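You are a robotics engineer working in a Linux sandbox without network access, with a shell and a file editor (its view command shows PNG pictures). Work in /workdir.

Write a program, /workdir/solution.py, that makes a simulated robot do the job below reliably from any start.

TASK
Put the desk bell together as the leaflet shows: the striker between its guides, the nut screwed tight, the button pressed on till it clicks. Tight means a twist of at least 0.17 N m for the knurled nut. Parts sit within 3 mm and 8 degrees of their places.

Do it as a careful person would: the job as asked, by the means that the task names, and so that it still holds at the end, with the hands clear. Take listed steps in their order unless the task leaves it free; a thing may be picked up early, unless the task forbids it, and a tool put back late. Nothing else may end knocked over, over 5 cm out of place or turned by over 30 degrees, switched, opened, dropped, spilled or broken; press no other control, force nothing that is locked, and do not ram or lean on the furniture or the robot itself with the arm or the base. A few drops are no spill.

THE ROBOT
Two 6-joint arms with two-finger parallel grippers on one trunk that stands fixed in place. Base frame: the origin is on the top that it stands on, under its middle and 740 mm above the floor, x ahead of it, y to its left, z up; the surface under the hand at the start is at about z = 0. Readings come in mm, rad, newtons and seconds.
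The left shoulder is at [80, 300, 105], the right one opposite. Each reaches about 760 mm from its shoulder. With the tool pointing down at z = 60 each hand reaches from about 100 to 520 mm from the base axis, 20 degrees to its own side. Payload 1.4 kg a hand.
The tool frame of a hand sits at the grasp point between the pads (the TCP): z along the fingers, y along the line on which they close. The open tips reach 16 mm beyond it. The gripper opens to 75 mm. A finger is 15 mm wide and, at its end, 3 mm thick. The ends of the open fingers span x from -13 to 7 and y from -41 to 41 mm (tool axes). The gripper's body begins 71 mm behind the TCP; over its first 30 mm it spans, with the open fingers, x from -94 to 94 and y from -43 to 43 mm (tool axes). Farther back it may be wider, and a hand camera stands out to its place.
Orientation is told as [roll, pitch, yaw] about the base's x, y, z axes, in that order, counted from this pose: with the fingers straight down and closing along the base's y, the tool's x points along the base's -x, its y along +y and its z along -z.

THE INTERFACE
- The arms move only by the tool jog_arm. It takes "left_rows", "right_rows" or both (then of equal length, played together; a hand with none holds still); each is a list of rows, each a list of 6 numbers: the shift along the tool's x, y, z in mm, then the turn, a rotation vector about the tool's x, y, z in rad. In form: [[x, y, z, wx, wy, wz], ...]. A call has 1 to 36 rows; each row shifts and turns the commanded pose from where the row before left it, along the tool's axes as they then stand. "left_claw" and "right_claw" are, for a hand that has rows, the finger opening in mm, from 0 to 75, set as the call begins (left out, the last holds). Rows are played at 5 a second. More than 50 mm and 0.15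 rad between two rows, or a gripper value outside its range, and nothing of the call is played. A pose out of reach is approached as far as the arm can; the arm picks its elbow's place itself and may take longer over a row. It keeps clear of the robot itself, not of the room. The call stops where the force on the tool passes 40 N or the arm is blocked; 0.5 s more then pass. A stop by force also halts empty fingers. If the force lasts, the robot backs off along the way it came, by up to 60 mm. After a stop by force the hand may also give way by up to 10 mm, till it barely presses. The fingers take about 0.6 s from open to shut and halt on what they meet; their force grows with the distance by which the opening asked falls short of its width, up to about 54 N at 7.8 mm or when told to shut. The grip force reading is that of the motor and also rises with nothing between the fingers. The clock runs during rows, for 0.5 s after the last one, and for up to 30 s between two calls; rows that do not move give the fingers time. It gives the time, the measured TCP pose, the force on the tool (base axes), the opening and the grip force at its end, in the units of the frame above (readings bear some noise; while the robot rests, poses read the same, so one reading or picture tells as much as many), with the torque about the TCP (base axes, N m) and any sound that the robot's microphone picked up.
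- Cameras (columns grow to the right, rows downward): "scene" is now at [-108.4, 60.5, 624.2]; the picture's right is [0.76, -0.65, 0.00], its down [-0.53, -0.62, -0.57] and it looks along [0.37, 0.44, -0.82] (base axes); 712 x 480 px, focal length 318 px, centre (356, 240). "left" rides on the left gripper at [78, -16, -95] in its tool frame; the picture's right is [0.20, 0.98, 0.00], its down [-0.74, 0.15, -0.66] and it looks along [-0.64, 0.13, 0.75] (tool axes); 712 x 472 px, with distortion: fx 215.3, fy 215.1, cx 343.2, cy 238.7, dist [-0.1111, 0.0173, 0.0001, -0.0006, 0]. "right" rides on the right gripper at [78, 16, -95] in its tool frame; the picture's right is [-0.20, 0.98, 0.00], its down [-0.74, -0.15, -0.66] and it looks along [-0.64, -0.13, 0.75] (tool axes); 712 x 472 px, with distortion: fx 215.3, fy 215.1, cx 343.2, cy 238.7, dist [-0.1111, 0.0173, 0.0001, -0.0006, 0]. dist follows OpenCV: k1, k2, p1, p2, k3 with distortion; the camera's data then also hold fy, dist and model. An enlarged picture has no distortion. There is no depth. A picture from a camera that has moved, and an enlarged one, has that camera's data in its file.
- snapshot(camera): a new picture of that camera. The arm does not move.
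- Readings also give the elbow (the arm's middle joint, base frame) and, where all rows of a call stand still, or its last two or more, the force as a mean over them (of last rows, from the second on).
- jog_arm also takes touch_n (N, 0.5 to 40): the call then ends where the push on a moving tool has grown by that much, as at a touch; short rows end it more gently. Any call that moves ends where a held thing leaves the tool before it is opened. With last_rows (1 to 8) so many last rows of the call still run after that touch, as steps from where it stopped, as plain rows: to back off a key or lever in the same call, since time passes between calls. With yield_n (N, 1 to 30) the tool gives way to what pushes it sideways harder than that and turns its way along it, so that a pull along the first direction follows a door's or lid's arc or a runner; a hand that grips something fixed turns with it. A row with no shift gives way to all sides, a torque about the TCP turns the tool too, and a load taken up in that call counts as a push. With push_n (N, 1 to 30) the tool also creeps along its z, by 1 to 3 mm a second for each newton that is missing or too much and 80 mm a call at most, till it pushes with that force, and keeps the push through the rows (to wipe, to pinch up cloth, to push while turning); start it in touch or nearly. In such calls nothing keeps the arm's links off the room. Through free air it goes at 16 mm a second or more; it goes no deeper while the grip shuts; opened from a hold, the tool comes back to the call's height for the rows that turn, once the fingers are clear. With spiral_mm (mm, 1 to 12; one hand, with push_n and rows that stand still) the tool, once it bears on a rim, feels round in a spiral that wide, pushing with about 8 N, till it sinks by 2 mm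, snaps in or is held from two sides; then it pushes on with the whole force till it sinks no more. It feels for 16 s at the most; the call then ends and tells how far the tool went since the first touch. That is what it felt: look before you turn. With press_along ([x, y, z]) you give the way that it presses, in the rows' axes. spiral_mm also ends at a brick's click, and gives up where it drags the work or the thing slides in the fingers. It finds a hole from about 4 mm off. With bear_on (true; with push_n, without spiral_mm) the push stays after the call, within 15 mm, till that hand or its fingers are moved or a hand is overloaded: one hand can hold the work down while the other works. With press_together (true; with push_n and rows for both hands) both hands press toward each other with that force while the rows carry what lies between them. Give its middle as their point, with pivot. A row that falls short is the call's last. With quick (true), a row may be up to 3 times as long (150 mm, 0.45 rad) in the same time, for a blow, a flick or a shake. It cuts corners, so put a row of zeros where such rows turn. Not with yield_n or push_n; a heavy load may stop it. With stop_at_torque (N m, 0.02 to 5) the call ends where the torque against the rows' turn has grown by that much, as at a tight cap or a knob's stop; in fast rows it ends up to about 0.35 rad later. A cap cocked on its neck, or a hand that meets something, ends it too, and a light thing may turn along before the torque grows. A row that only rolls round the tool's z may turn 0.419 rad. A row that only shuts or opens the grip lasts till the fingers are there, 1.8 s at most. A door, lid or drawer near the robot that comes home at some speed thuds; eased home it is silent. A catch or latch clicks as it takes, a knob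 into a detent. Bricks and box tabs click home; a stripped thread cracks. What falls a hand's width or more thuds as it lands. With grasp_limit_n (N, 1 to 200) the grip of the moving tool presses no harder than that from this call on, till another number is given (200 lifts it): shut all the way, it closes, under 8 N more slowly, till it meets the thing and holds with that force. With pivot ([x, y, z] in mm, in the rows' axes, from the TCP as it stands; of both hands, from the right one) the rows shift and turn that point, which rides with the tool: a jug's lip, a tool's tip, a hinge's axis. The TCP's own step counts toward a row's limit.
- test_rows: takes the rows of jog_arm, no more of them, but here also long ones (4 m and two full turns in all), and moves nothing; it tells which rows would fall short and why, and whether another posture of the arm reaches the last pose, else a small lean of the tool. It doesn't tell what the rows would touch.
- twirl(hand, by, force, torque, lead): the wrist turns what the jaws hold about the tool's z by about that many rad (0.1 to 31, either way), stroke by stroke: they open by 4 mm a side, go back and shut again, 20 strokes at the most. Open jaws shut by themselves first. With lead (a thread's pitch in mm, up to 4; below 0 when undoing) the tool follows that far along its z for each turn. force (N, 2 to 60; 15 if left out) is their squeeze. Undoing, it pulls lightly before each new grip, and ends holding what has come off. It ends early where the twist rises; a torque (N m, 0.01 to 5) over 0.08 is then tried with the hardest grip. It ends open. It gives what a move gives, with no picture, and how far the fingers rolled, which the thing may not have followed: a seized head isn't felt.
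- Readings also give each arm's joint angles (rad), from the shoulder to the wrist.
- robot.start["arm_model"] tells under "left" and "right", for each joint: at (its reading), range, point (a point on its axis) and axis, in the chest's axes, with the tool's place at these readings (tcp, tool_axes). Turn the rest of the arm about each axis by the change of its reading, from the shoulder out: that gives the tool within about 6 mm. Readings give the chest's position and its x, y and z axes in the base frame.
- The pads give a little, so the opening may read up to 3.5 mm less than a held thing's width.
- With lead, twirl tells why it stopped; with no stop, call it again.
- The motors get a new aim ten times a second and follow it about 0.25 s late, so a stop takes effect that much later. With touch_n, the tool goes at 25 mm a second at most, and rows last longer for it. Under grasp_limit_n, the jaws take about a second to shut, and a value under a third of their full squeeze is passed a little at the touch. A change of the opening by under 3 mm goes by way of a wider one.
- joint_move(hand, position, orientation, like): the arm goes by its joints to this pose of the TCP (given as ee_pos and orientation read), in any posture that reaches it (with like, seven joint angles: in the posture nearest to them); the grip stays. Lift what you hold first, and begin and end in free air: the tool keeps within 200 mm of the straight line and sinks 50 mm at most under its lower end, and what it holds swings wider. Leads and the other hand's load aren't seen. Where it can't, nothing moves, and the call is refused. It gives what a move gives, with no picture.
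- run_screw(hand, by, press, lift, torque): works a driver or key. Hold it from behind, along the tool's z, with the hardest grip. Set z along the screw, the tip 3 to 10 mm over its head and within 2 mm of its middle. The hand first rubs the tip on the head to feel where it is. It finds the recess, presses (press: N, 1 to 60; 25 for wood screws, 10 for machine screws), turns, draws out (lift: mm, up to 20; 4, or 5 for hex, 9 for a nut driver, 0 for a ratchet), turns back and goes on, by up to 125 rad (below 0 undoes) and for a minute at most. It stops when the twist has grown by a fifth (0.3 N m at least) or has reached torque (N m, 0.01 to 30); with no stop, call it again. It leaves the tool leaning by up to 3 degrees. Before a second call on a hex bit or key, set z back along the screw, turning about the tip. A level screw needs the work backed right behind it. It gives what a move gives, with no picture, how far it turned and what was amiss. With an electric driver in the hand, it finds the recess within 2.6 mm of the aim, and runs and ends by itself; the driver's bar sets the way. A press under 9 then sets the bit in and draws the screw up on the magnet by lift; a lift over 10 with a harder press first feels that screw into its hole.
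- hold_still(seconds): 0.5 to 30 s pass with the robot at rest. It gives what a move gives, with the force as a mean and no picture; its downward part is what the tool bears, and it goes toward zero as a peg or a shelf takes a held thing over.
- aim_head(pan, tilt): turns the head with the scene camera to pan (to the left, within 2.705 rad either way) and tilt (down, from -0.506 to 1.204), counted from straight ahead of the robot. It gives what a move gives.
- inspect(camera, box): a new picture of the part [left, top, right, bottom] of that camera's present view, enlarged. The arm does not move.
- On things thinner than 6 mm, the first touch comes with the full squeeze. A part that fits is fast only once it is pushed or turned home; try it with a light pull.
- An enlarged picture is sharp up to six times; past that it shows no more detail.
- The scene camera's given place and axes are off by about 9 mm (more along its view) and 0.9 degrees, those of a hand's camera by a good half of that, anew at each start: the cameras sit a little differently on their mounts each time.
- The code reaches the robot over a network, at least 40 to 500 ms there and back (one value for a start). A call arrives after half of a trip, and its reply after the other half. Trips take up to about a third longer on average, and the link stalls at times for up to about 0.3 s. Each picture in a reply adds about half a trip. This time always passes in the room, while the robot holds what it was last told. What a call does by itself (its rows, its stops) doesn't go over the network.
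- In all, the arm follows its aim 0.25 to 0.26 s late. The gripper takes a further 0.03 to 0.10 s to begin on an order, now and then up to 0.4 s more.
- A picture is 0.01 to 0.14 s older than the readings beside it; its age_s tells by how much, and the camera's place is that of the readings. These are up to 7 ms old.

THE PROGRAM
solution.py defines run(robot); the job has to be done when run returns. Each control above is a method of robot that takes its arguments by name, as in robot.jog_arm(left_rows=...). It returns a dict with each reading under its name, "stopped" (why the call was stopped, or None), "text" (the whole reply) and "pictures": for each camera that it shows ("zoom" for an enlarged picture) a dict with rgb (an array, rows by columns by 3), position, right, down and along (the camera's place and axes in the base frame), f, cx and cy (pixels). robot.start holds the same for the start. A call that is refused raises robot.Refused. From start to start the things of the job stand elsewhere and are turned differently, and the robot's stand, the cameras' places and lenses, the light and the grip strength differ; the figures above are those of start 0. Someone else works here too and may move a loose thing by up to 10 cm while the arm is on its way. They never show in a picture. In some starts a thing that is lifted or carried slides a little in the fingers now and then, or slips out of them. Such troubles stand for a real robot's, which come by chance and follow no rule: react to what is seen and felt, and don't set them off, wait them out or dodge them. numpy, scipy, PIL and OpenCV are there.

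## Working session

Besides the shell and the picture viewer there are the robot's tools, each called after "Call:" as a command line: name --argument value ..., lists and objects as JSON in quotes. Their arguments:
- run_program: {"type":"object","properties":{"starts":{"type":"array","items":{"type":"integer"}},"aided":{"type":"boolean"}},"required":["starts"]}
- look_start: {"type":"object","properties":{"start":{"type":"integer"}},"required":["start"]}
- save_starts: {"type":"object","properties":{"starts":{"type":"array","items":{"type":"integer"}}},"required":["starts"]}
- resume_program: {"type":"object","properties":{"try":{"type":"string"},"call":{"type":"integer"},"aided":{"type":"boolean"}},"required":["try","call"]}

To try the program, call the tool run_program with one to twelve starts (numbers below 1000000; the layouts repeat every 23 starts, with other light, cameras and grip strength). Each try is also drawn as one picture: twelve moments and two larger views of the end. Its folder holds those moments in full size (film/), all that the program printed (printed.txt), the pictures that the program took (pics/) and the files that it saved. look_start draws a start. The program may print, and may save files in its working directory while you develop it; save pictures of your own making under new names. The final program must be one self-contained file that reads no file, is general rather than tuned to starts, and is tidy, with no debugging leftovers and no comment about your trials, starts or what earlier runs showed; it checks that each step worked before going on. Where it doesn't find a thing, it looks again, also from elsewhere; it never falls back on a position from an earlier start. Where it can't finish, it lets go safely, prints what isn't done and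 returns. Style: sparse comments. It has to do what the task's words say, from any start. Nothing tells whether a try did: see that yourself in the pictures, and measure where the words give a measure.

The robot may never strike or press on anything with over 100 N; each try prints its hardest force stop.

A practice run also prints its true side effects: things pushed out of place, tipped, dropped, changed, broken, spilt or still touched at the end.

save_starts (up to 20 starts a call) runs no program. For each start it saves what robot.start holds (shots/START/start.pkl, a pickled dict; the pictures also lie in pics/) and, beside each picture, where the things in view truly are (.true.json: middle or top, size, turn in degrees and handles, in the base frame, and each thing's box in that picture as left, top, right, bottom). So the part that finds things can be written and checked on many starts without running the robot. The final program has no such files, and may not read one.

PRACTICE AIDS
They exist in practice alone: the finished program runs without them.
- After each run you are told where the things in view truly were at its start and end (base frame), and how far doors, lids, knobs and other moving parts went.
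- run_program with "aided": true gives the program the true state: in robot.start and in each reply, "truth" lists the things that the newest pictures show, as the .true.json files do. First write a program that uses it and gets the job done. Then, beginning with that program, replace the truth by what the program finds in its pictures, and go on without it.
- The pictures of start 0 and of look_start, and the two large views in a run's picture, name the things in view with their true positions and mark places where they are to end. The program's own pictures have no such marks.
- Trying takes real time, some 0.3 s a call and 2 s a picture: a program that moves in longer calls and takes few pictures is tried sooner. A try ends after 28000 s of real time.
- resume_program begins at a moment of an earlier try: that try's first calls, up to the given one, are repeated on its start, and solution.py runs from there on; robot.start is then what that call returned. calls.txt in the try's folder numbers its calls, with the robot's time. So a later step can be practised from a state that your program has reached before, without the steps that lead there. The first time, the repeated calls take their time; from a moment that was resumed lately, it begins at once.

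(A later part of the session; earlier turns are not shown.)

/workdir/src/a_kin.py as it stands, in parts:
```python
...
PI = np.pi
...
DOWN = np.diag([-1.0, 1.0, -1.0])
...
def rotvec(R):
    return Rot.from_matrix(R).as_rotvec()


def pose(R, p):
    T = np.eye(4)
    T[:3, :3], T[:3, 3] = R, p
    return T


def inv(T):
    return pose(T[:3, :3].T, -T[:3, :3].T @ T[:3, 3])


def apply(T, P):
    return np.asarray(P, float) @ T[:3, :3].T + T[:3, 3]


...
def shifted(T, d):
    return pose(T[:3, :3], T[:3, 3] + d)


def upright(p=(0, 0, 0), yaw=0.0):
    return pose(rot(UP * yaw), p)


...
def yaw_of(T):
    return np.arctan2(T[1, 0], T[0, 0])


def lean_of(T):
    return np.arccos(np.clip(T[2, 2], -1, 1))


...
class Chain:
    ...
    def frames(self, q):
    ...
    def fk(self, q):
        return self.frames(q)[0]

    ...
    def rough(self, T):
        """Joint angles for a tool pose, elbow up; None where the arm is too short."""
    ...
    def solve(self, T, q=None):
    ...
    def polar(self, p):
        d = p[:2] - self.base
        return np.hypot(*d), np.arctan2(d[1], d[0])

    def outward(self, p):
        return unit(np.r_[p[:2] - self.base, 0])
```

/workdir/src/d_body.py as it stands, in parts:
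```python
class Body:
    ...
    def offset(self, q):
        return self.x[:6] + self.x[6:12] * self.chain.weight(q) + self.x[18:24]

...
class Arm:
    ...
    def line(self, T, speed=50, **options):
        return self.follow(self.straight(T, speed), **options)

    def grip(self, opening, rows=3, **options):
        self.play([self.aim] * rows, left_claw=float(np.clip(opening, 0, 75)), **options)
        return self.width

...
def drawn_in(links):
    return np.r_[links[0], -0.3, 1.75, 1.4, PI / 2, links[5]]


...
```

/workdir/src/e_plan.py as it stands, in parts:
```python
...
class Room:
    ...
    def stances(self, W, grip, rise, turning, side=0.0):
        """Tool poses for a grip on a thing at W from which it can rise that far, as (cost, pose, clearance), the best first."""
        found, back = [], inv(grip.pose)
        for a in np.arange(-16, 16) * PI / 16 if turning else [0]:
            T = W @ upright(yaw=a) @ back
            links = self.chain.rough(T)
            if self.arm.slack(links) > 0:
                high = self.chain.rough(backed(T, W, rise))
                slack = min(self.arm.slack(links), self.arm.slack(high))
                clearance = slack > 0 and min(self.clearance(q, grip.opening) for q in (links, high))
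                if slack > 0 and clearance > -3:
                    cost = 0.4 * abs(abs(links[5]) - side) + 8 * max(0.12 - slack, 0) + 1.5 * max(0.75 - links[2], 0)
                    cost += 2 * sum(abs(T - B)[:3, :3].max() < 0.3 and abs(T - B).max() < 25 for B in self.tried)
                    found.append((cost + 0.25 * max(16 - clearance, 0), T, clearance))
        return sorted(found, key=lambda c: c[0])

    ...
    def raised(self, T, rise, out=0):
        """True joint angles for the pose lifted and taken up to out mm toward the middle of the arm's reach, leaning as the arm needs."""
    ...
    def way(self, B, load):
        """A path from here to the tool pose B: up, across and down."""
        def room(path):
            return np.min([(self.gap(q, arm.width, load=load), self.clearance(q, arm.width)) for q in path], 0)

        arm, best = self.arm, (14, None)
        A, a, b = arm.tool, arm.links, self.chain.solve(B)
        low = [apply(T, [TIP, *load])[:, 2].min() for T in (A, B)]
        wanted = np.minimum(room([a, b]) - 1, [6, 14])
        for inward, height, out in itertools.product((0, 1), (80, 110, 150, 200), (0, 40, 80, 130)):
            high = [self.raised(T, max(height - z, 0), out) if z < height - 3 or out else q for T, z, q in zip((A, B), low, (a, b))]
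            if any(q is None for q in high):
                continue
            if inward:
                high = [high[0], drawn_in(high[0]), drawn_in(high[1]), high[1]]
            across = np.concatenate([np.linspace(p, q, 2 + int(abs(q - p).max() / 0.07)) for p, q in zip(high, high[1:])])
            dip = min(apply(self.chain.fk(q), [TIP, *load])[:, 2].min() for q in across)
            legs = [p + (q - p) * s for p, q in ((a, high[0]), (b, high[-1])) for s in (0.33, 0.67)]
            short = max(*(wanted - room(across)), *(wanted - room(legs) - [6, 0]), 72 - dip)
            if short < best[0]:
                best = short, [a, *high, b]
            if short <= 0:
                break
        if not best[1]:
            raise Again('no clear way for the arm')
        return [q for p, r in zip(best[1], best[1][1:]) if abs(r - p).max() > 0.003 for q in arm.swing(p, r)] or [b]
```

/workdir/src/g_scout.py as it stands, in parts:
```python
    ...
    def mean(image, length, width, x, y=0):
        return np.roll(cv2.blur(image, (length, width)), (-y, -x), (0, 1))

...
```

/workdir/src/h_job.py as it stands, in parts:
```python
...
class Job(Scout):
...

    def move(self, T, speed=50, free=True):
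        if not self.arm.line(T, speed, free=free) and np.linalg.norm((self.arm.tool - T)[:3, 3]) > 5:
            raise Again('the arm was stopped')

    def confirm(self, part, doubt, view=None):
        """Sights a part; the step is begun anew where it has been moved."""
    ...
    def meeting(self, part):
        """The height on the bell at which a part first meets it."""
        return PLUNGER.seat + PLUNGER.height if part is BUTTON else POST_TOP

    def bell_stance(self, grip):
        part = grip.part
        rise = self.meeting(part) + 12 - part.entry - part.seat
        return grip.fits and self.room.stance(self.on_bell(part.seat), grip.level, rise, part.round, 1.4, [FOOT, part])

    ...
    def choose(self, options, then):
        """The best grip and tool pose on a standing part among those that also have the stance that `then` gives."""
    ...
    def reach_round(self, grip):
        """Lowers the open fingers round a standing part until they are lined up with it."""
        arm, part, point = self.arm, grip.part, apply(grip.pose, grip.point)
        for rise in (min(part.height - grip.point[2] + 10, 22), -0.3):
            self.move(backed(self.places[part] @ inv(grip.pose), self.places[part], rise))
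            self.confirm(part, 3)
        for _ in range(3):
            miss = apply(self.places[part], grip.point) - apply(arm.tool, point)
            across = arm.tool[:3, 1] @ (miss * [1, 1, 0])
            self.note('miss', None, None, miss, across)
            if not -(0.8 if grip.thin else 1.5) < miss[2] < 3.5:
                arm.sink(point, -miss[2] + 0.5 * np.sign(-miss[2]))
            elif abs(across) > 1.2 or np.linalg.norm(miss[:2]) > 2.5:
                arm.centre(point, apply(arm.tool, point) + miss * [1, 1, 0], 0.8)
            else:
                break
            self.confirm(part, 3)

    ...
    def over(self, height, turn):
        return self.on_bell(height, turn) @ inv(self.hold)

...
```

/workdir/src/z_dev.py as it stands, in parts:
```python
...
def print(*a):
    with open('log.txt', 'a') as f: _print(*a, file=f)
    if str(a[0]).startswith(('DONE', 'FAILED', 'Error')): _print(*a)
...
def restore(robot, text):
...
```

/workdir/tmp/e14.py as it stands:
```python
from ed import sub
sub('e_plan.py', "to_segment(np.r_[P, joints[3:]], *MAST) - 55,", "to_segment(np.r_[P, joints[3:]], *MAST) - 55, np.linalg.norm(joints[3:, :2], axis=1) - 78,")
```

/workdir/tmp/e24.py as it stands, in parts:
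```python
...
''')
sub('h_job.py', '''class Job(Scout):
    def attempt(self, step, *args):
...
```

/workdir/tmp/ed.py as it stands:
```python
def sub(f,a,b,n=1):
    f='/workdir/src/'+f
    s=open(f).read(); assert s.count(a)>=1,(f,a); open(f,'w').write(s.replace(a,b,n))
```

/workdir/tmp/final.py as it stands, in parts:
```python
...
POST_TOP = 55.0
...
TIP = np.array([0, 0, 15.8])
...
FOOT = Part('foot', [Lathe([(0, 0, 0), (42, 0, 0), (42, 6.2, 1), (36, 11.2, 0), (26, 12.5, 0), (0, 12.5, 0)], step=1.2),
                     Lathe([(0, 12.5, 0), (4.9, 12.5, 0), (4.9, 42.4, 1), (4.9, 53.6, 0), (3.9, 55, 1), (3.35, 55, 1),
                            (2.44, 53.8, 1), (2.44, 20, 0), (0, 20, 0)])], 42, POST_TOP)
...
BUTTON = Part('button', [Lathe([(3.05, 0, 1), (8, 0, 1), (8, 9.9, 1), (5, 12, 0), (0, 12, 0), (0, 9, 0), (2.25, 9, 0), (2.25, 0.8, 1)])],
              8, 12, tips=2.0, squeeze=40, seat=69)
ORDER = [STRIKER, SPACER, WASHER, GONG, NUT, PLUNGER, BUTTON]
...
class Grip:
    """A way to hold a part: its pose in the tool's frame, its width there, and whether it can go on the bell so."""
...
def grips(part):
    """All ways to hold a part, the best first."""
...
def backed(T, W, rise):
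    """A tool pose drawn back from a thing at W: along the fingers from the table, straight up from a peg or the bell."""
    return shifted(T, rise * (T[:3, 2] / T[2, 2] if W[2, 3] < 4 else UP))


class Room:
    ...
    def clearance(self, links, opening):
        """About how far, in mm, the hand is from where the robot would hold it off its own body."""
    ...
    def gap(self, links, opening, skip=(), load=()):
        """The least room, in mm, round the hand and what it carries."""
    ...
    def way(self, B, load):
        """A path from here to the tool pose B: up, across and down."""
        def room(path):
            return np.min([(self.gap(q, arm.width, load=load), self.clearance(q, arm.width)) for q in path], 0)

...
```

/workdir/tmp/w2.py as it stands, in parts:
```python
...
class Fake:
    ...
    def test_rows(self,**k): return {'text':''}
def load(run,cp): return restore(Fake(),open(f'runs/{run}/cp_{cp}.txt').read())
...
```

View /workdir/start0/pics/000_scene.png

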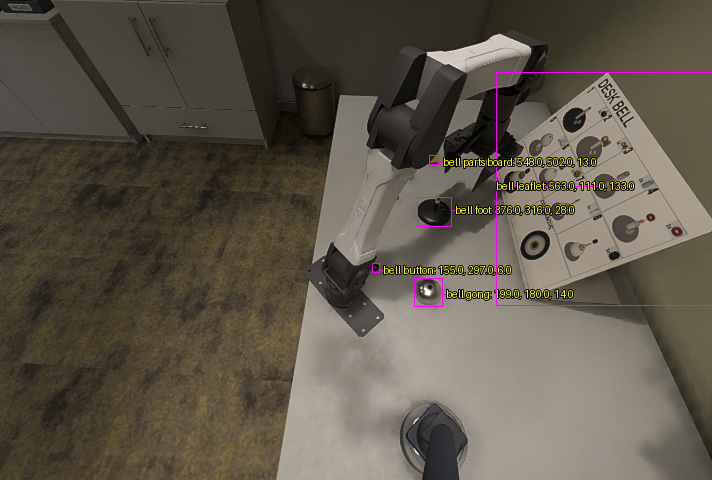

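```bash
cd /workdir && cat mk.sh; cat > src/t16.py <<'E'
def run(robot):
    job = restore(robot, CP); arm=job.arm; room=job.room; ch=job.chain
    W=job.places[BUTTON]=upright([39.8,161.8,0])
    def ok(qs):
        lead_in = [drawn_in(q) for q in np.linspace(arm.links, qs[0], 5)]
        poses = [ch.fk(q) for q in [arm.aim, *lead_in, *[q-job.body.offset(q) for q in qs]]]
        rows = [np.r_[D[:3, 3], rotvec(D[:3, :3])].tolist() for D in (inv(A) @ B for A, B in zip(poses, poses[1:]))]
        short = job.robot.test_rows(left_rows=rows).get('left hand would fall short', '')
        return [int(r)-6 for r in re.findall(r'\d+', short.split('(')[0])]
    for opening in (32,24):
      arm.grip(opening,3)
      for t,r,a in [(-.3,-.2,1.57),(-.3,-.2,1.67),(-.3,-.2,1.77),(-.3,-.2,1.87),(-.3,-.3,1.57),(-.3,-.3,1.67),(-.22,-.2,1.57),(-.22,-.3,1.57),(-.22,-.3,1.47),(-.3,0,1.96),(-.42,0,1.96),(-.42,-.2,1.77),(-.42,-.2,.69),(-.3,.2,1.0),(-.3,.2,1.3),(-.3,0,.8)]:
        g=Grip(BUTTON,t,0,roll=r); T=W@upright(yaw=a)@inv(g.pose); out=ch.outward(W[:3,3])
        shifts=list(range(12,-13,-1))
        qs=[ch.solve(shifted(T,out*s)) for s in shifts]
        bad=ok(qs)
        q=ch.solve(T)
        print(opening,t,r,a,'first short at shift',shifts[bad[0]] if bad and bad[0]>=0 else bad,'model %.1f gap %.1f'%(room.clearance(q,opening),room.gap(q,opening,[BUTTON])),q)
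    print('DONE')
E
sh mk.sh t16.py 066_start424 beforebutton
```

```text
cd /workdir/src; cat [a-h]_*.py z_dev.py > ../solution.py
if [ -n "$2" ]; then echo "CP = '$(cat ../runs/$2/cp_$3.txt)'" >> ../solution.py; grep "checkpoint $3" ../runs/$2/*.txt -h; fi
cat $1 >> ../solution.py; python -c "import ast;ast.parse(open('../solution.py').read())"
checkpoint beforebutton after call 452
```

Call:
resume_program --try "066_start424" --call 452

```text
start 424: the program ran to its end; ended at 650 s after 34 calls; force stops 0; side effects: none; picture: runs/068_start424/film.png
truly, at the start (base frame, mm): bell foot middle [235.0, 174.0, 28.0], turned -118.0 degrees; bell striker middle [172.0, 316.0, 8.0], turned -123.0 degrees; bell spacer middle [140.0, 221.0, 11.0], turned 76.0 degrees; fibre washer middle [412.0, 274.0, 16.0], turned -108.0 degrees; bell gong middle [170.0, 70.0, 14.0], turned -14.0 degrees; bell plunger middle [442.0, 368.0, 36.0], turned -108.0 degrees; knurled nut middle [80.0, 136.0, 5.0], turned 11.0 degrees; bell button middle [23.0, 166.0, 6.0], turned -121.0 degrees; bell parts board middle [427.0, 321.0, 13.0], turned -108.0 degrees; bell leaflet middle [445.0, 30.0, 133.0], turned -123.0 degrees
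truly, at the end (base frame, mm): bell foot middle [234.0, 174.0, 28.0], turned -120.0 degrees; fibre washer middle [235.0, 173.0, 41.0], turned -84.0 degrees; bell gong middle [235.0, 173.0, 31.0], turned 94.0 degrees; bell plunger middle [235.0, 174.0, 48.0], turned -67.0 degrees; knurled nut middle [234.0, 174.0, 50.0], turned -70.0 degrees; bell button middle [23.0, 166.0, 6.0], turned -121.0 degrees; bell leaflet middle [445.0, 30.0, 133.0], turned -123.0 degrees; bell parts board middle [429.0, 320.0, 13.0], turned -109.0 degrees
DONE
```

```bash
cd /workdir && cat runs/068_start424/log.txt | cut -c1-160
```

```text
32 -0.3 -0.2 1.57 first short at shift -8 model 3.3 gap -0.7 [ 1.52  0.08  2.29  1.08  1.4  -0.11]
32 -0.3 -0.2 1.67 first short at shift -5 model 2.0 gap 2.7 [ 1.48  0.07  2.31  1.07  1.38 -0.05]
32 -0.3 -0.2 1.77 first short at shift -3 model 0.9 gap 9.0 [1.44 0.05 2.32 1.06 1.36 0.01]
32 -0.3 -0.2 1.87 first short at shift 0 model -0.1 gap 17.4 [1.4  0.03 2.34 1.04 1.34 0.06]
32 -0.3 -0.3 1.57 first short at shift -5 model 3.8 gap 2.9 [ 1.45  0.1   2.29  1.1   1.32 -0.21]
32 -0.3 -0.3 1.67 first short at shift -3 model 2.6 gap 7.9 [ 1.41  0.08  2.31  1.08  1.3  -0.15]
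32 -0.22 -0.2 1.57 first short at shift 5 model -2.3 gap 4.5 [ 1.51 -0.    2.34  1.03  1.39 -0.1 ]
32 -0.22 -0.3 1.57 first short at shift 7 model -4.2 gap 8.7 [ 1.44  0.02  2.34  1.05  1.31 -0.2 ]
32 -0.22 -0.3 1.47 first short at shift 5 model -4.7 gap 6.2 [ 1.48  0.04  2.32  1.06  1.33 -0.26]
32 -0.3 0 1.96 first short at shift 2 model -2.7 gap 8.5 [1.5  0.05 2.32 1.06 1.48 0.31]
32 -0.42 0 1.96 first short at shift 2 model -3.4 gap 9.4 [1.48 0.17 2.26 1.12 1.45 0.27]
32 -0.42 -0.2 1.77 first short at shift -2 model -0.1 gap 2.3 [ 1.44  0.18  2.25  1.13  1.36 -0.01]
32 -0.42 -0.2 0.69 first short at shift 12 model -3.4 gap -34.9 [ 1.93  0.21  2.23  1.17  1.62 -0.55]
32 -0.3 0.2 1.0 first short at shift 12 model -9.7 gap -11.5 [ 2.02  0.04  2.34  1.05  1.8  -0.06]
32 -0.3 0.2 1.3 first short at shift 12 model 1.0 gap -25.4 [1.9  0.09 2.29 1.08 1.74 0.12]
32 -0.3 0 0.8 first short at shift 12 model -0.2 gap -18.0 [ 1.96  0.03  2.34  1.05  1.68 -0.36]
24 -0.3 -0.2 1.57 first short at shift -8 model 3.5 gap -0.7 [ 1.52  0.08  2.29  1.08  1.4  -0.11]
24 -0.3 -0.2 1.67 first short at shift -6 model 2.7 gap 2.7 [ 1.48  0.07  2.31  1.07  1.38 -0.05]
24 -0.3 -0.2 1.77 first short at shift -3 model 1.9 gap 9.0 [1.44 0.05 2.32 1.06 1.36 0.01]
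24 -0.3 -0.2 1.87 first short at shift -1 model 1.3 gap 17.4 [1.4  0.03 2.34 1.04 1.34 0.06]
24 -0.3 -0.3 1.57 first short at shift -5 model 3.9 gap 2.9 [ 1.45  0.1   2.29  1.1   1.32 -0.21]
24 -0.3 -0.3 1.67 first short at shift -3 model 3.1 gap 7.9 [ 1.41  0.08  2.31  1.08  1.3  -0.15]
24 -0.22 -0.2 1.57 first short at shift 5 model -2.3 gap 4.5 [ 1.51 -0.    2.34  1.03  1.39 -0.1 ]
24 -0.22 -0.3 1.57 first short at shift 8 model -4.2 gap 8.7 [ 1.44  0.02  2.34  1.05  1.31 -0.2 ]
24 -0.22 -0.3 1.47 first short at shift 5 model -4.7 gap 6.2 [ 1.48  0.04  2.32  1.06  1.33 -0.26]
24 -0.3 0 1.96 first short at shift 0 model -0.6 gap 8.5 [1.5  0.05 2.32 1.06 1.48 0.31]
24 -0.42 0 1.96 first short at shift 1 model -1.2 gap 9.4 [1.48 0.17 2.26 1.12 1.45 0.27]
24 -0.42 -0.2 1.77 first short at shift -2 model 1.0 gap 2.3 [ 1.44  0.18  2.25  1.13  1.36 -0.01]
24 -0.42 -0.2 0.69 first short at shift 12 model -1.9 gap -34.9 [ 1.93  0.21  2.23  1.17  1.62 -0.55]
24 -0.3 0.2 1.0 first short at shift 12 model -9.7 gap -11.5 [ 2.02  0.04  2.34  1.05  1.8  -0.06]
24 -0.3 0.2 1.3 first short at shift 12 model 0.8 gap -25.4 [1.9  0.09 2.29 1.08 1.74 0.12]
24 -0.3 0 0.8 first short at shift 12 model 0.6 gap -18.0 [ 1.96  0.03  2.34  1.05  1.68 -0.36]
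DONE
```

```bash
cd /workdir && grep -c "meet the robot" runs/05[0-4]*/log.txt runs/061*/log.txt runs/066*/log.txt | grep -v ":0"; cat > tmp/w10.py <<'E'
from w2 import *
import glob
from multiprocessing import Pool
def one(d):
    job=load(d,'beforestriker'); arm=job.arm; out=[]
    for part in ORDER:
        if part not in job.places: job.built[part]=part.seat; out.append(part.name[:3]+' ?'); continue
        arm.width=min(75,2*part.radius+16)
        plan=job.choose(grips(part),job.onward)
        if plan:
            grip,T=plan; st=job.bell_stance(grip)
            c=[job.room.clearance(job.chain.rough(X),grip.opening) for X in (T,st[1])]
            if min(c)<16: out.append('%s tilt %.1f r %d c %.0f bell %.0f y.out %.2f|'%(part.name[:3],grip.tilt,job.chain.polar(job.places[part][:3,3])[0],*c,T[:3,1]@job.chain.outward(T[:3,3])))
            W=T@grip.pose
            job.places.pop(part); job.grip=grip; arm.width=grip.width
            q=job.chain.solve(backed(T,W,26)); arm.q=q-job.body.offset(q); arm.aim=arm.q.copy()
            turn=yaw_of(inv(job.places[FOOT])@st[1]@job.hold)
            B=job.over(max(job.meeting(part)-part.entry,POST_TOP)+11,turn)
            try:
                z=[apply(job.chain.fk(q),[TIP,*job.load()])[:,2].min() for q in job.room.way(B,job.load())]
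                out.append('%s %d/%d'%(part.name[:2],np.mean(z),max(z)))
            except Again: out.append('NO WAY')
            job.grip=None
        else: out.append(part.name[:3]+' FERRY'); job.places.pop(part)
        job.built[part]=part.seat
    return d,out
if __name__=='__main__':
    ds={}
    for f in sorted(glob.glob('runs/05[0234]*/cp_beforestriker.txt')+glob.glob('runs/061*/cp_beforestriker.txt')+glob.glob('runs/066*/cp_beforestriker.txt')):
        d=f.split('/')[1]
        if d!='061_start402': ds[int(d.split('start')[1])%23]=d
    with Pool(2) as p:
        for d,o in p.map(one,[ds[k] for k in sorted(ds)]): print(int(d.split('start')[1])%23,d,*o)
E
time ./py tmp/w10.py
```

```text
runs/061_start401/log.txt:2
runs/066_start424/log.txt:1
0 066_start414 st 75/80 sp 77/84 wa 83/95 go 78/84 nu 76/81 pl 77/82 bu 83/90
1 066_start415 st 83/94 sp 88/113 wa 91/118 go 77/80 nu 77/82 pl 86/110 but tilt -0.4 r 82 c 13 bell 96 y.out -0.81| bu 97/110
2 066_start416 st 77/80 sp 77/84 wa 80/88 go 77/82 nu 78/87 pl 75/80 bu 81/86
3 066_start417 st 78/84 sp 80/91 wa 84/100 go 77/80 nu 75/81 pl 82/97 bu 80/88
4 066_start418 st 78/80 sp 76/83 wa 81/90 go 78/83 nu 77/87 pl 76/84 but tilt -0.3 r 98 c 13 bell 218 y.out -0.69| bu 82/88
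5 066_start419 st 83/93 sp 86/101 wa 90/115 go 82/93 nu 77/80 pl 89/118 bu 76/86
6 066_start420 st 77/94 sp 79/88 wa 88/110 go 82/97 nu 76/82 pl 85/104 bu 80/86
7 066_start421 st 77/81 sp 83/105 wa 84/99 go 77/80 nu 78/80 pl 85/105 bu 81/85
8 066_start422 st 76/80 sp 82/92 wa 78/81 go 98/109 nu 75/80 pl 81/89 but tilt -0.7 r 84 c 6 bell 68 y.out -0.40| NO WAY
9 061_start400 st 107/146 sp 75/84 wa 78/91 go 75/81 nu 75/79 pl 87/102 bu 82/87
10 066_start424 st 73/81 sp 75/80 wa 79/96 go 78/82 nu 77/80 pl 83/95 but FERRY
11 054_start241 st 74/86 sp 76/83 wa 79/87 go 77/82 nu 78/91 pl 75/79 bu 86/97
12 061_start403 st 76/80 sp 85/100 wa 79/84 go 77/80 nu 79/86 pl 82/91 bu 79/86
13 061_start404 st 77/84 sp 83/94 wa 89/109 go 80/88 nu 76/80 pl 85/106 bu 81/86
14 061_start405 str tilt 0.0 r 84 c 0 bell 23 y.out 0.95| st 76/84 sp 76/80 wa 74/80 go 80/92 nu 80/89 pl 75/80 NO WAY
15 061_start406 st 77/92 sp 75/80 wa 79/89 go 77/81 nu 77/82 pl 81/95 but tilt -0.1 r 201 c 15 bell 169 y.out -0.92| bu 101/110
16 061_start407 st 77/80 sp 76/85 wa 83/101 go 77/80 nu 76/81 pl 78/89 but tilt -0.4 r 79 c 14 bell 173 y.out -0.83| bu 97/110
17 061_start408 str FERRY sp 79/86 wa 80/88 go 74/80 nu 77/81 pl 80/91 bu 79/85
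18 061_start409 st 75/86 sp 79/84 wa 80/87 go 74/80 nut tilt -0.3 r 102 c 15 bell 105 y.out -0.56| nu 99/110 pl 82/99 bu 78/86
19 061_start410 st 79/87 sp 79/86 wa 76/79 go 77/83 nu 80/86 pl 95/109 but tilt -0.3 r 115 c 12 bell 228 y.out 0.85| bu 83/89
20 061_start411 st 76/85 sp 89/112 wa 80/91 go 78/84 nu 77/80 pl 84/98 bu 80/86
21 066_start412 st 84/96 sp 77/81 wa 85/113 go 81/90 nu 80/88 pl 86/104 bu 81/86
22 066_start413 st 79/98 sp 74/80 wa 100/110 go 77/87 nu 82/91 pl 75/80 bu 79/85
real	0m8.592s
user	0m16.223s
sys	0m0.060s
```

```bash
cd /workdir && grep -n "no clear way" runs/05[0-4]*/log.txt runs/061*/log.txt runs/066*/log.txt | cut -c1-120 | head; grep -A22 "checkpoint beforebutton" runs/066_start422/log.txt | cut -c1-150; grep -A22 "checkpoint beforebutton" runs/061_start405/log.txt | cut -c1-150
```

```text
checkpoint beforebutton after call 418
 678.1 [143] button 0.801 True [ -6.77 245.06   0.01] -0.000 moved [12.84 -1.88  0.01] sur 0.060 scale 1.002
 678.1 grip button -0.300 16 True [ 2.75 -0.11  2.49  1.12  1.58 -0.62]
 689.6 [144] button 0.776 True [ -7.39 245.32   0.06] -11.250 moved [-0.62  0.26  0.05] sur 2.729 scale 1.008
 692.4 [145] button 0.754 True [ -7.47 245.41   0.1 ] -11.250 moved [-0.08  0.09  0.04] sur 1.885 scale 1.008
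 695.2 [146] button 0.727 True [ -7.55 245.59   0.13] -11.250 moved [-0.09  0.18  0.03] sur 2.950 scale 1.006
 695.2 miss [-0.44  0.44 -3.08] -0.343
 697.0 [147] button 0.788 True [ -7.55 245.53   0.14] -11.250 moved [ 0.   -0.06  0.01] sur 0.576 scale 1.002
 697.0 miss [-0.12  0.61 -3.02] -0.566
 698.9 [148] button 0.765 True [ -7.62 245.5    0.14] -11.250 moved [-0.07 -0.03  0.01] sur 1.269 scale 1.003
 698.9 miss [ 0.15  0.72 -3.5 ] -0.719
 700.7 [149] button 0.752 True [ -7.63 245.47   0.14] -11.250 moved [-0.01 -0.03  0.  ] sur 0.298 scale 1.001
 700.7 before [-0.54  0.42 -3.73]
 703.6 shut 15.000 36.300
 703.6 [150] held button 0.611 d [-0.74  0.79  0.17] [-0.45  0.42  0.  ] y 0.909 scale 0.999
 706.7 [151] held button 0.587 d [-0.02  0.01 -0.05] [-0.17  0.36  0.  ] y 0.907 scale 1.000
 721.6 [152] held button 0.629 d [-0.1  -0.   -0.37] [-0.14  0.38  0.  ] y 0.998 scale 0.997
 721.6 [153] foot 0.837 True [228.87 126.36   0.01] 97.573 moved [-0.21  0.65 -0.03] sur 2.115 scale 1.001
 725.0 [154] held button 0.652 d [-0.06  0.05 -0.03] [-0.05  0.57  0.  ] y 0.920 scale 1.000
 725.0 [155] foot 0.846 True [229.17 126.57   0.01] 97.573 moved [0.29 0.22 0.  ] sur 5.760 scale 1.000
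 725.0 aside [-0.19  0.14] gap 5.184 lean [-0.43 -0.31]
 727.5 [156] held button 0.635 d [0.13 0.88 1.75] [15.49  0.84  0.05] y -0.397 scale 1.013
 727.5 [157] held button 0.574 d [ 0.04 -0.03  0.26] [-0.03  0.38  0.  ] y 0.877 scale 1.002
checkpoint beforebutton after call 531
 845.5 [162] button 0.808 True [ 92.25 -36.64  -0.03] 0.001 moved [  5.9  -10.72  -0.03] sur 1.456 scale 0.991
 845.5 grip button -0.300 16 False [1.2  0.39 1.88 0.93 1.28 1.39]
 856.8 [163] button 0.824 True [ 91.94 -36.68  -0.03] -168.749 moved [-0.3  -0.03 -0.01] sur 0.355 scale 0.999
 859.7 [164] button 0.841 True [ 91.53 -36.76  -0.04] -168.749 moved [-0.42 -0.08 -0.01] sur 8.896 scale 1.001
 862.7 [165] button 0.829 True [ 91.62 -36.48  -0.04] -168.749 moved [0.09 0.28 0.01] sur 2.841 scale 0.998
 862.7 miss [-0.5   0.45 -0.44] 0.543
 862.7 before [ 0.4  -0.54 -0.44]
 865.8 shut 14.600 35.100
 865.8 [166] held button 0.844 d [0.63 0.82 0.09] [-0.2  -0.14 -0.  ] y 0.098 scale 1.003
 869.1 [167] held button 0.761 d [0.   0.08 0.09] [0.25 0.04 0.  ] y 0.037 scale 1.001
 873.4 [168] held button 0.891 d [ 0.03 -0.02  0.01] [-0.21 -0.25 -0.  ] y 0.063 scale 1.000
 873.4 [169] foot 0.828 True [104.4  120.09   0.  ] -159.326 moved [-1.08  0.12 -0.07] sur 0.784 scale 1.000
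 877.1 [170] held button 0.815 d [0.18 0.11 0.81] [-0.1   0.06  0.  ] y -0.046 scale 1.006
 877.1 [171] foot 0.817 True [104.39 120.08  -0.  ] -159.326 moved [-0.01 -0.01 -0.01] sur 1.198 scale 0.999
 877.1 aside [ 0.99 -0.16] gap 5.572 lean [0.   0.11]
 883.2 centred [-0.06 -0.24]
 883.2 [172] held button 0.818 d [0.24 0.07 0.77] [-0.06 -0.02  0.  ] y -0.040 scale 1.005
 883.2 [173] foot 0.816 True [104.57 120.09  -0.  ] -159.326 moved [ 0.19  0.   -0.  ] sur 3.433 scale 1.000
 883.2 aside [ 0.29 -0.11] gap 5.617 lean [-0.09  0.14]
 885.8 [174] held button 0.876 d [ 0.09 -0.05  0.  ] [ 0.2  -0.05 -0.  ] y 0.084 scale 1.000
 885.8 [175] foot 0.799 True [103.68 119.72  -0.03] -159.326 moved [-0.89 -0.37 -0.02] sur 12.048 scale 0.998
 885.8 entered [ 0.89 -1.12 -5.46] [-1.2, 0.9, 0.7]
```

```bash
cd /workdir && cp -r src tmp/src_bak6 && cat > tmp/e25.py <<'E'
from ed import sub
sub('e_plan.py','''        found, back = [], inv(grip.pose)
        for a in np.arange(-16, 16) * PI / 16 if turning else [0]:
''','''        found, back, n = [], inv(grip.pose), 16 if self.chain.polar(W[:3, 3])[0] > 170 else 48
        for a in np.arange(-n, n) * PI / n if turning else [0]:
''')
sub('e_plan.py','''found.append((cost + 0.25 * max(16 - clearance, 0), T, clearance))''','''found.append((cost + 0.25 * max(16 - clearance, 0) + 0.4 * max(4 - clearance, 0), T, clearance))''')
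sub('e_plan.py','''        """A path from here to the tool pose B: up, across and down."""
''','''        """A path from here to the tool pose B: up, across and down. A load stays low where there is room for that."""
''')
sub('e_plan.py','''        for inward, height, out in itertools.product((0, 1), (80, 110, 150, 200), (0, 40, 80, 130)):
            high = [self.raised(T, max(height - z, 0), out) if z < height - 3 or out else q for T, z, q in zip((A, B), low, (a, b))]
''','''        ramps = [(0, 35, 0), (0, 55, 0)] * bool(len(load))
        for inward, height, out in [*ramps, *itertools.product((0, 1), (80, 110, 150, 200), (0, 40, 80, 130))]:
            rises = np.maximum([height, max(height, 77)] - low, 0)
            high = [self.raised(T, rise, out) if rise > 3 or out else q for T, rise, q in zip((A, B), rises, (a, b))]
''')
sub('e_plan.py','''        low = [apply(T, [TIP, *load])[:, 2].min() for T in (A, B)]
''','''        low = np.array([apply(T, [TIP, *load])[:, 2].min() for T in (A, B)])
''')
sub('e_plan.py','''            short = max(*(wanted - room(across)), *(wanted - room(legs) - [6, 0]), 72 - dip)
''','''            needed = wanted if height >= 80 else [12, wanted[1]]
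            short = max(*(needed - room(across)), *(wanted - room(legs) - [6, 0]), min(height - 4, 72) - dip)
''')
sub('h_job.py','''    def move(self, T, speed=50, free=True):
        if not self.arm.line(T, speed, free=free) and np.linalg.norm((self.arm.tool - T)[:3, 3]) > 5:
''','''    def move(self, T, speed=50, free=True, within=5):
        if not self.arm.line(T, speed, free=free) and np.linalg.norm((self.arm.tool - T)[:3, 3]) > within:
''')
sub('h_job.py','''            self.move(backed(self.places[part] @ inv(grip.pose), self.places[part], rise))
            self.confirm(part, 3)
        for _ in range(3):
''','''            self.move(backed(self.places[part] @ inv(grip.pose), self.places[part], rise), within=14)
            self.confirm(part, 3)
        for _ in range(5):
''')
E
./py tmp/e25.py && time ./py tmp/w10.py
```

```text
0 066_start414 st 75/80 sp 66/77 wa 66/78 go 56/76 nu 64/77 pl 62/76 bu 84/90
1 066_start415 st 62/78 sp 69/97 wa 74/95 go 77/80 nu 77/82 pl 74/96 but tilt -0.4 r 82 c 15 bell 96 y.out -0.77| bu 97/110
2 066_start416 st 77/80 sp 65/76 wa 63/77 go 65/76 nu 57/76 pl 61/76 bu 81/86
3 066_start417 st 78/84 sp 59/77 wa 67/81 go 77/80 nu 63/76 pl 64/77 bu 80/88
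4 066_start418 st 78/80 sp 57/77 wa 64/77 go 65/77 nu 57/77 pl 63/76 but tilt -0.3 r 98 c 13 bell 218 y.out -0.74| bu 82/88
5 066_start419 st 61/77 sp 66/86 wa 78/103 go 61/77 nu 64/76 pl 72/90 but tilt -0.3 r 96 c 13 bell 87 y.out -0.60| bu 77/87
6 066_start420 st 59/78 sp 67/78 wa 73/90 go 61/79 nu 65/76 pl 71/90 bu 80/86
7 066_start421 st 77/81 sp 65/90 wa 68/82 go 77/80 nu 56/77 pl 68/82 bu 81/85
8 066_start422 st 55/76 sp 60/77 wa 60/76 go 98/109 nu 75/80 pl 62/77 but tilt -0.7 r 84 c 6 bell 68 y.out -0.34| NO WAY
9 061_start400 st 107/146 sp 56/76 wa 66/77 go 75/81 nu 75/79 pl 67/82 bu 82/87
10 066_start424 st 63/76 sp 75/80 wa 68/79 go 78/82 nu 55/76 pl 66/80 but FERRY
11 054_start241 st 64/77 sp 57/77 wa 63/76 go 65/77 nu 58/77 pl 60/76 bu 86/97
12 061_start403 st 55/77 sp 65/87 wa 61/77 go 64/77 nu 57/77 pl 64/78 bu 79/86
13 061_start404 st 77/84 sp 61/78 wa 74/95 go 59/76 nu 64/77 pl 72/91 bu 81/86
14 061_start405 str tilt 0.0 r 84 c 0 bell 23 y.out 0.95| st 76/84 sp 76/80 wa 63/77 go 60/77 nu 68/79 pl 60/77 NO WAY
15 061_start406 st 58/77 sp 75/80 wa 64/77 go 65/77 nu 65/77 pl 66/80 but tilt -0.1 r 201 c 15 bell 169 y.out -0.92| bu 101/110
16 061_start407 st 77/80 sp 65/76 wa 68/81 go 64/76 nu 64/76 pl 69/85 but tilt -0.4 r 79 c 15 bell 173 y.out -0.80| bu 97/109
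17 061_start408 str FERRY sp 57/76 wa 64/77 go 74/80 nu 64/76 pl 64/78 bu 79/85
18 061_start409 st 64/77 sp 57/77 wa 67/77 go 74/80 nut tilt -0.3 r 102 c 15 bell 105 y.out -0.56| nu 99/110 pl 66/79 bu 78/86
19 061_start410 st 57/77 sp 57/77 wa 76/79 go 77/83 nu 57/77 pl 95/109 but tilt -0.3 r 115 c 12 bell 228 y.out 0.85| bu 83/89
20 061_start411 st 56/77 sp 71/98 wa 65/77 go 66/77 nu 64/77 pl 67/82 bu 80/86
21 066_start412 st 62/79 sp 65/77 wa 73/92 go 60/77 nu 59/77 pl 71/90 bu 81/86
22 066_start413 st 63/84 sp 61/77 wa 56/77 go 56/74 nu 59/77 pl 61/77 bu 79/85
real	0m11.817s
user	0m21.909s
sys	0m0.052s
```

```bash
cd /workdir && cat > tmp/w11.py <<'E'
from w2 import *
for d in ('066_start422','061_start405'):
  for cp in ('beforestriker','beforebutton'):
    job=load(d,cp); arm=job.arm; room=job.room; part=BUTTON
    for p in ORDER[:-1]:
        job.places.pop(p,None); job.built[p]=p.seat
    arm.width=32
    grip,T=job.choose(grips(part),job.onward); st=job.bell_stance(grip)
    W=T@grip.pose
    job.places.pop(part); job.grip=grip; arm.width=grip.width
    q=job.chain.solve(backed(T,W,26)); arm.q=q-job.body.offset(q); arm.aim=arm.q.copy()
    turn=yaw_of(inv(job.places[FOOT])@st[1]@job.hold)
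    B=job.over(max(job.meeting(part)-part.entry,POST_TOP)+11,turn)
    b=job.chain.solve(B); L=job.load()
    print(d,cp,W[:3,3],grip.tilt,'a',q,'b',b,[(round(room.gap(x,16,load=L),1),round(room.clearance(x,16),1)) for x in (q,b)])
    for h in (80,110,150,200):
        for out in (0,40,80,130):
            hi=[room.raised(X,max(h-z,0),out) for X,z in ((arm.tool,26),(B,86))]
            if any(x is None for x in hi): print(h,out,None); continue
            f=lambda P: np.min([(room.gap(x,16,load=L),room.clearance(x,16)) for x in P],0)
            print(h,out,'up',f(np.linspace(q,hi[0],4)),'across',f(np.linspace(*hi,15)),'inw',f(np.r_[np.linspace(hi[0],drawn_in(hi[0]),8),np.linspace(drawn_in(hi[0]),drawn_in(hi[1]),8),np.linspace(hi[1],drawn_in(hi[1]),8)]),'down',f(np.linspace(b,hi[1],4)))
    try: print(len(room.way(B,L)))
    except Again as e: print(e)
E
./py tmp/w11.py
```

```text
066_start422 beforestriker [-11.22 254.81  -0.  ] -0.7 a [2.35 0.29 2.2  1.35 1.49 0.09] b [ 1.42 -0.08  2.27  1.1   2.26 -1.35] [(np.float64(18.3), np.float64(18.5)), (np.float64(6.0), np.float64(82.1))]
80 0 up [ 8.53 10.8 ] across [-25.38   1.96] inw [ -8.66 -11.01] down [ 6.   82.05]
80 40 up [18.27 18.46] across [-61.01 -23.28] inw [ -9.02 -10.23] down [ 6.   82.06]
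80 80 up [18.27 18.46] across [-75.86 -47.86] inw [ -9.45 -10.61] down [ 6.   82.06]
80 130 up [18.27 18.46] across [-70.35 -74.06] inw [ -9.82 -10.9 ] down [ 6.   82.06]
110 0 up [5.05 4.61] across [-4.62  0.18] inw [ -9.   -11.84] down [ 6.   82.06]
110 40 up [18.27 18.46] across [-46.54 -11.35] inw [ -8.83 -10.73] down [ 6.   82.06]
110 80 up [18.27 18.46] across [-65.2  -35.98] inw [ -9.02 -10.09] down [ 6.   82.06]
110 130 up [18.27 18.46] across [-69.08 -64.92] inw [ -9.74 -10.69] down [ 6.   82.06]
150 0 None
150 40 up [18.27 18.46] across [-23.05  10.48] inw [ -8.19 -11.9 ] down [ 6.   82.06]
150 80 up [18.27 18.46] across [-48.05 -19.42] inw [ -8.71 -10.86] down [ 6.   82.06]
150 130 up [12.71 18.46] across [-75.14 -55.3 ] inw [ -9.46 -10.4 ] down [ 6.   82.06]
200 0 None
200 40 None
200 80 None
200 130 up [12.64 18.46] across [-56.9  -37.17] inw [ -8.89 -10.34] down [ 6.   82.06]
no clear way for the arm
066_start422 beforebutton [-19.61 246.94  -0.  ] -0.55 a [2.28 0.15 2.24 1.29 1.47 0.16] b [ 1.35 -0.14  2.23  1.11  2.12 -1.45] [(np.float64(22.0), np.float64(22.6)), (np.float64(6.0), np.float64(91.0))]
80 0 up [18.9 21.7] across [-25.83   7.41] inw [-8.49 -9.6 ] down [ 6.   91.03]
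80 40 up [14.25 22.59] across [-62.7  -26.57] inw [-7.   -9.54] down [ 6.   91.03]
80 80 up [17.74 22.59] across [-68.68 -51.37] inw [-7.41 -9.22] down [ 6.   91.03]
80 130 up [19.92 22.59] across [-68.97 -77.25] inw [-7.85 -8.81] down [ 6.   91.03]
110 0 up [14.07 16.02] across [-5.02  6.74] inw [-7.43 -9.24] down [ 6.   91.03]
110 40 up [17.63 22.59] across [-45.71 -12.63] inw [-6.9  -9.64] down [ 6.   91.03]
110 80 up [ 5.24 22.59] across [-67.14 -39.47] inw [-6.74 -9.53] down [ 6.   91.03]
110 130 up [14.09 22.59] across [-62.11 -70.83] inw [-7.56 -9.07] down [ 6.   91.03]
150 0 None
150 40 up [17.48 22.59] across [-17.87  11.02] inw [-8.87 -8.54] down [ 6.   91.03]
150 80 up [ 8.56 22.59] across [-47.33 -21.96] inw [-7.2  -9.62] down [ 6.   91.03]
150 130 up [-4.41 19.88] across [-73.36 -58.86] inw [-7.16 -9.34] down [ 6.   91.03]
200 0 None
200 40 None
200 80 up [ 9.29 22.59] across [-21.15   0.6 ] inw [-8.43 -9.  ] down [ 6.   91.03]
200 130 up [-4.91 17.3 ] across [-52.9  -38.55] inw [-6.93 -9.61] down [ 6.   91.03]
19
061_start405 beforestriker [ 92.63 -33.57  -0.  ] -0.42 a [1.14 0.49 1.67 1.16 1.19 1.1 ] b [ 1.95 -0.37  2.34  1.24  1.99 -1.41] [(np.float64(34.9), np.float64(36.1)), (np.float64(6.0), np.float64(39.1))]
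80 0 up [34.92 36.05] across [-36.23  -8.86] inw [ -7.76 -10.74] down [ 5.98 39.11]
80 40 up [34.92 33.39] across [-32.8   -3.62] inw [-18.38 -10.38] down [-10.78   8.49]
80 80 up [34.92 31.87] across [-49.71 -14.24] inw [-49.18 -16.94] down [-49.18 -14.24]
80 130 up [34.92 31.87] across [-61.75 -20.98] inw [-61.75 -20.98] down [-61.75 -20.98]
110 0 up [34.92 36.05] across [-36.1   -3.06] inw [ -7.76 -10.74] down [ 6.   39.11]
110 40 up [34.92 36.05] across [-32.72   1.77] inw [-15.47  -7.29] down [-10.78  12.14]
110 80 up [34.92 36.05] across [-49.69  -9.14] inw [-49.18 -11.34] down [-49.18  -9.14]
110 130 up [34.92 36.05] across [-61.75 -15.17] inw [-61.75 -15.17] down [-61.75 -15.17]
150 0 up [34.92 36.05] across [-28.91   7.15] inw [ -7.45 -10.49] down [ 6.   39.11]
150 40 up [34.92 36.05] across [-30.33  11.05] inw [-12.09  -6.4 ] down [-10.78  18.71]
150 80 up [34.92 36.05] across [-49.18  -0.33] inw [-49.18  -3.36] down [-49.18  -0.33]
150 130 up [34.92 36.05] across [-61.75  -5.32] inw [-61.75  -5.73] down [-61.75  -5.32]
200 0 up [34.92 36.05] across [-21.15  15.6 ] inw [-11.33 -15.93] down [ 6.   39.11]
200 40 up [34.92 36.05] across [-13.99  24.04] inw [-8.98 -9.46] down [ 6.   27.46]
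200 80 up [34.92 36.05] across [-40.22  11.66] inw [-38.5   -1.04] down [-38.5    9.67]
200 130 up [34.92 36.05] across [-61.75   7.19] inw [-61.75   3.06] down [-61.75   1.1 ]
no clear way for the arm
061_start405 beforebutton [ 86.35 -25.93  -0.  ] -0.55 a [1.13 0.64 1.51 1.34 1.14 0.86] b [ 2.07 -0.47  2.45  1.2   2.12 -1.48] [(np.float64(44.7), np.float64(35.3)), (np.float64(6.0), np.float64(41.5))]
80 0 up [44.74 35.28] across [-44.5 -14.8] inw [ -9.34 -15.53] down [ 5.98 41.49]
80 40 up [44.74 35.28] across [-31.86  -2.74] inw [-8.45 -8.34] down [ 6.   23.13]
80 80 up [44.74 35.28] across [-40.01  -8.8 ] inw [-27.6  -13.82] down [-21.78  -2.97]
80 130 up [44.74 35.28] across [-47.61 -13.24] inw [-42.91 -16.96] down [-41.26 -12.25]
110 0 up [44.74 35.28] across [-37.21  -6.53] inw [ -9.3  -15.53] down [ 6.   41.51]
110 40 up [44.74 35.28] across [-28.61   4.22] inw [-8.5  -8.34] down [ 6.  26.5]
110 80 up [44.74 35.28] across [-38.3   -2.66] inw [-24.72  -8.67] down [-21.78   1.72]
110 130 up [44.74 35.28] across [-46.74  -7.2 ] inw [-41.26 -11.16] down [-41.26  -6.86]
150 0 up [44.74 35.28] across [-29.19   3.88] inw [ -9.28 -15.53] down [ 6.   41.51]
150 40 up [44.74 35.28] across [-22.54  14.31] inw [-8.61 -8.34] down [ 6.   32.59]
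150 80 up [44.74 35.28] across [-35.08   7.36] inw [-21.81  -2.58] down [-21.78   9.88]
150 130 up [44.74 35.28] across [-45.09   2.36] inw [-41.26  -3.03] down [-41.26   2.36]
200 0 up [44.74 35.28] across [-26.3   10.14] inw [ -8.7  -18.16] down [ 6.   41.51]
200 40 up [44.74 35.28] across [-13.75  26.75] inw [-8.76 -8.34] down [ 6.   38.78]
200 80 up [44.74 35.28] across [-30.43  19.52] inw [-21.78  -1.4 ] down [-21.78  20.61]
200 130 up [44.74 35.28] across [-42.7   14.22] inw [-41.26   2.29] down [-41.26  12.42]
no clear way for the arm
```

```bash
cd /workdir && cat > tmp/w12.py <<'E'
from w2 import *
job=load('066_start422','beforebutton'); arm=job.arm; room=job.room; ch=job.chain
room.places.clear(); room.leaflet=None
import time
res=[]
t=time.time()
for q2,q3,q4 in [(-.3,1.75,1.4)]+list(itertools.product((-.3,-.45,-.6,-.75,-.9),(1.6,1.75,1.9,2.05,2.2,2.35),(0.8,1.0,1.2,1.4))):
    g=np.array([(room.gap(q,40),room.clearance(q,40)) for q1 in (1.7,1.85,2.0,2.15) for q6 in (-1.9,-1,0,1,1.9) for q in [np.array([q1,q2,q3,q4,PI/2,q6])]])
    q=np.array([0,q2,q3,q4,PI/2,0]); T,_,j=ch.frames(q)
    res.append((g.min(),q2,q3,q4,g.min(0),apply(T,TIP)-np.r_[ch.base,0],j[2]-np.r_[ch.base,0],j[4]-np.r_[ch.base,0]))
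print(time.time()-t, (time.time()-t)/len(res)/20)
print(res[0])
for r in sorted(res,key=lambda r:-r[0])[:12]: print(*r)
E
./py tmp/w12.py
```

```text
0.8587336540222168 0.0003548492084849965
(np.float64(-35.08821530099961), -0.3, 1.75, 1.4, array([-35.09, -29.9 ]), array([209.43,  -0.03, 188.5 ]), array([-58.04,  -0.02, 357.32]), array([237.04,  -0.03, 386.9 ]))
102.81679222066984 -0.9 1.6 0.8 [111.58 102.82] [183.69  -0.03 469.49] [-186.82   -0.01  269.2 ] [ -3.84  -0.   539.89]
102.78406341881342 -0.9 1.6 1.2 [111.12 102.78] [153.23  -0.03 370.83] [-186.82   -0.01  269.2 ] [  7.91  -0.01 508.7 ]
101.46023731518028 -0.9 1.6 1.0 [109.84 101.46] [173.41  -0.03 418.64] [-186.82   -0.01  269.2 ] [  3.6   -0.01 524.89]
85.10789656920667 -0.9 1.6 1.4 [101.19  85.11] [123.95  -0.03 327.99] [-186.82   -0.01  269.2 ] [  8.92  -0.01 491.98]
74.62632915701874 -0.9 1.75 1.2 [81.57 74.63] [164.6   -0.03 318.88] [-186.82   -0.01  269.2 ] [ 41.51  -0.01 476.91]
69.09030420566609 -0.75 1.6 1.4 [74.36 69.09] [156.09  -0.03 309.96] [-159.98   -0.01  298.27] [ 66.86  -0.01 489.29]
68.877408156586 -0.9 1.75 1.4 [86.54 68.88] [129.25  -0.03 280.89] [-186.82   -0.01  269.2 ] [ 40.02  -0.01 460.23]
68.51069313463236 -0.9 1.75 1.0 [77.68 68.51] [191.69  -0.03 363.13] [-186.82   -0.01  269.2 ] [ 39.67  -0.01 493.56]
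67.30335478963764 -0.9 1.75 0.8 [76.06 67.3 ] [209.46  -0.03 411.88] [-186.82   -0.01  269.2 ] [ 34.55  -0.01 509.51]
54.92987820412043 -0.75 1.75 1.4 [60.72 54.93] [154.29  -0.03 262.59] [-159.98   -0.01  298.27] [ 92.86  -0.01 453.25]
54.08480660750499 -0.9 1.9 1.2 [60.59 54.08] [168.07  -0.03 265.8 ] [-186.82   -0.01  269.2 ] [ 69.99  -0.01 440.46]
53.54665621750942 -0.75 1.6 1.2 [60.63 53.55] [191.44  -0.03 347.94] [-159.98   -0.01  298.27] [ 68.36  -0.01 505.98]
```

View /workdir/runs/061_start401/film/10_651s.png

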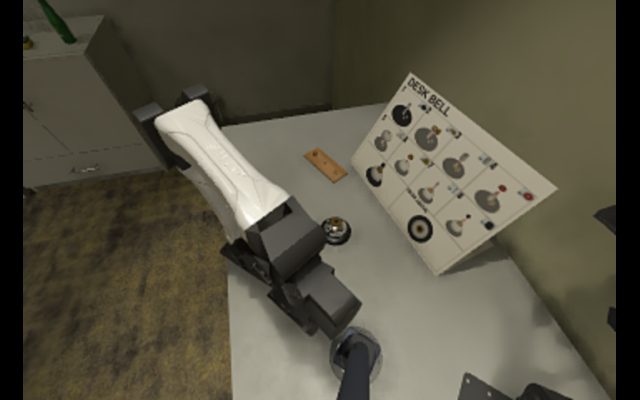

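```bash
cd /workdir && cat > tmp/w12.py <<'E'
from w2 import *
job=load('066_start422','beforebutton'); arm=job.arm; room=job.room; ch=job.chain
room.places.clear(); room.leaflet=None
res=[]
for q2,q3,q4 in list(itertools.product(np.arange(-1.2,-0.2,0.1),np.arange(1.6,2.7,0.1),np.arange(0.5,1.5,0.15))):
    g=np.array([(room.gap(q,40),room.clearance(q,40)) for q1 in (1.7,1.85,2.0,2.15) for q6 in np.arange(-2,2.1,0.5) for q in [np.array([q1,q2,q3,q4,PI/2,q6])]])
    q=np.array([0,q2,q3,q4,PI/2,0]); T,_,j=ch.frames(q)
    if (g.min(0)>[8,15]).all(): res.append((apply(T,TIP)[2],np.array([q2,q3,q4]),g.min(0),apply(T,TIP)-np.r_[ch.base,0],lean_of(T@pose(DOWN,[0,0,0]))))
for r in sorted(res,key=lambda r:r[0])[:25]: print(*r[1:])
E
./py tmp/w12.py
```

```text
[-0.6   2.2   1.25] [ 9.1  17.42] [149.05  -0.03 117.91] 0.2915993771884321
[-0.5  2.1  1.4] [ 8.42 15.39] [132.64  -0.03 129.9 ] 0.14159937773906311
[-0.7   2.2   1.25] [22.16 17.42] [147.12  -0.03 130.72] 0.3915993770524131
[-0.6  2.1  1.4] [20.7  22.08] [129.6   -0.03 141.02] 0.24159937729705794
[-0.8   2.2   1.25] [25.99 17.42] [143.93  -0.03 143.29] 0.491599376969573
[-0.7  2.1  1.4] [28.83 22.08] [125.47  -0.03 151.78] 0.3415993771108502
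[-0.9   2.2   1.25] [25.99 17.42] [139.5   -0.03 155.47] 0.59159937691288
[-0.7   2.1   1.25] [19.48 20.79] [163.24  -0.03 161.28] 0.491599376969573
[-0.8  2.1  1.4] [28.83 22.08] [120.28  -0.03 162.08] 0.4415993770066086
[-1.    2.2   1.25] [25.99 17.42] [133.87  -0.03 167.15] 0.6915993768709199
[-0.6  2.   1.4] [15.63 26.03] [146.48  -0.03 167.75] 0.34159937711085053
[-0.9  2.1  1.4] [28.83 22.08] [114.09  -0.02 171.8 ] 0.5415993769388687
[-0.9  2.2  1.1] [30.73 25.57] [173.74  -0.03 174.01] 0.7415993768535755
[-0.8   2.1   1.25] [38.65 33.71] [156.91  -0.03 175.3 ] 0.5915993769128803
[-1.1   2.2   1.25] [25.99 17.42] [127.11  -0.03 178.21] 0.791599376838029
[-0.7  2.   1.4] [36.12 36.48] [139.59  -0.03 180.07] 0.4415993770066089
[-1.   2.1  1.4] [28.83 22.08] [106.96  -0.02 180.87] 0.6415993768904953
[-1.2   2.2   1.25] [25.99 17.42] [119.28  -0.03 188.53] 0.8915993768110695
[-0.9   2.1   1.25] [46.71 34.98] [149.22  -0.03 188.61] 0.6915993768709194
[-1.   2.2  1.1] [45.21 27.82] [166.09  -0.03 189.02] 0.8415993768239465
[-1.1  2.1  1.4] [28.83 22.08] [ 98.97  -0.02 189.17] 0.741599376853576
[-0.8  2.   1.4] [46.23 36.48] [131.51  -0.03 191.63] 0.541599376938869
[-0.7   2.    1.25] [21.32 16.99] [176.22  -0.03 193.29] 0.5915993769128803
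[-0.6  1.9  1.4] [15.53 24.8 ] [160.6   -0.03 196.04] 0.4415993770066094
[-1.2  2.1  1.4] [28.83 22.08] [ 90.18  -0.02 196.63] 0.8415993768239465
```

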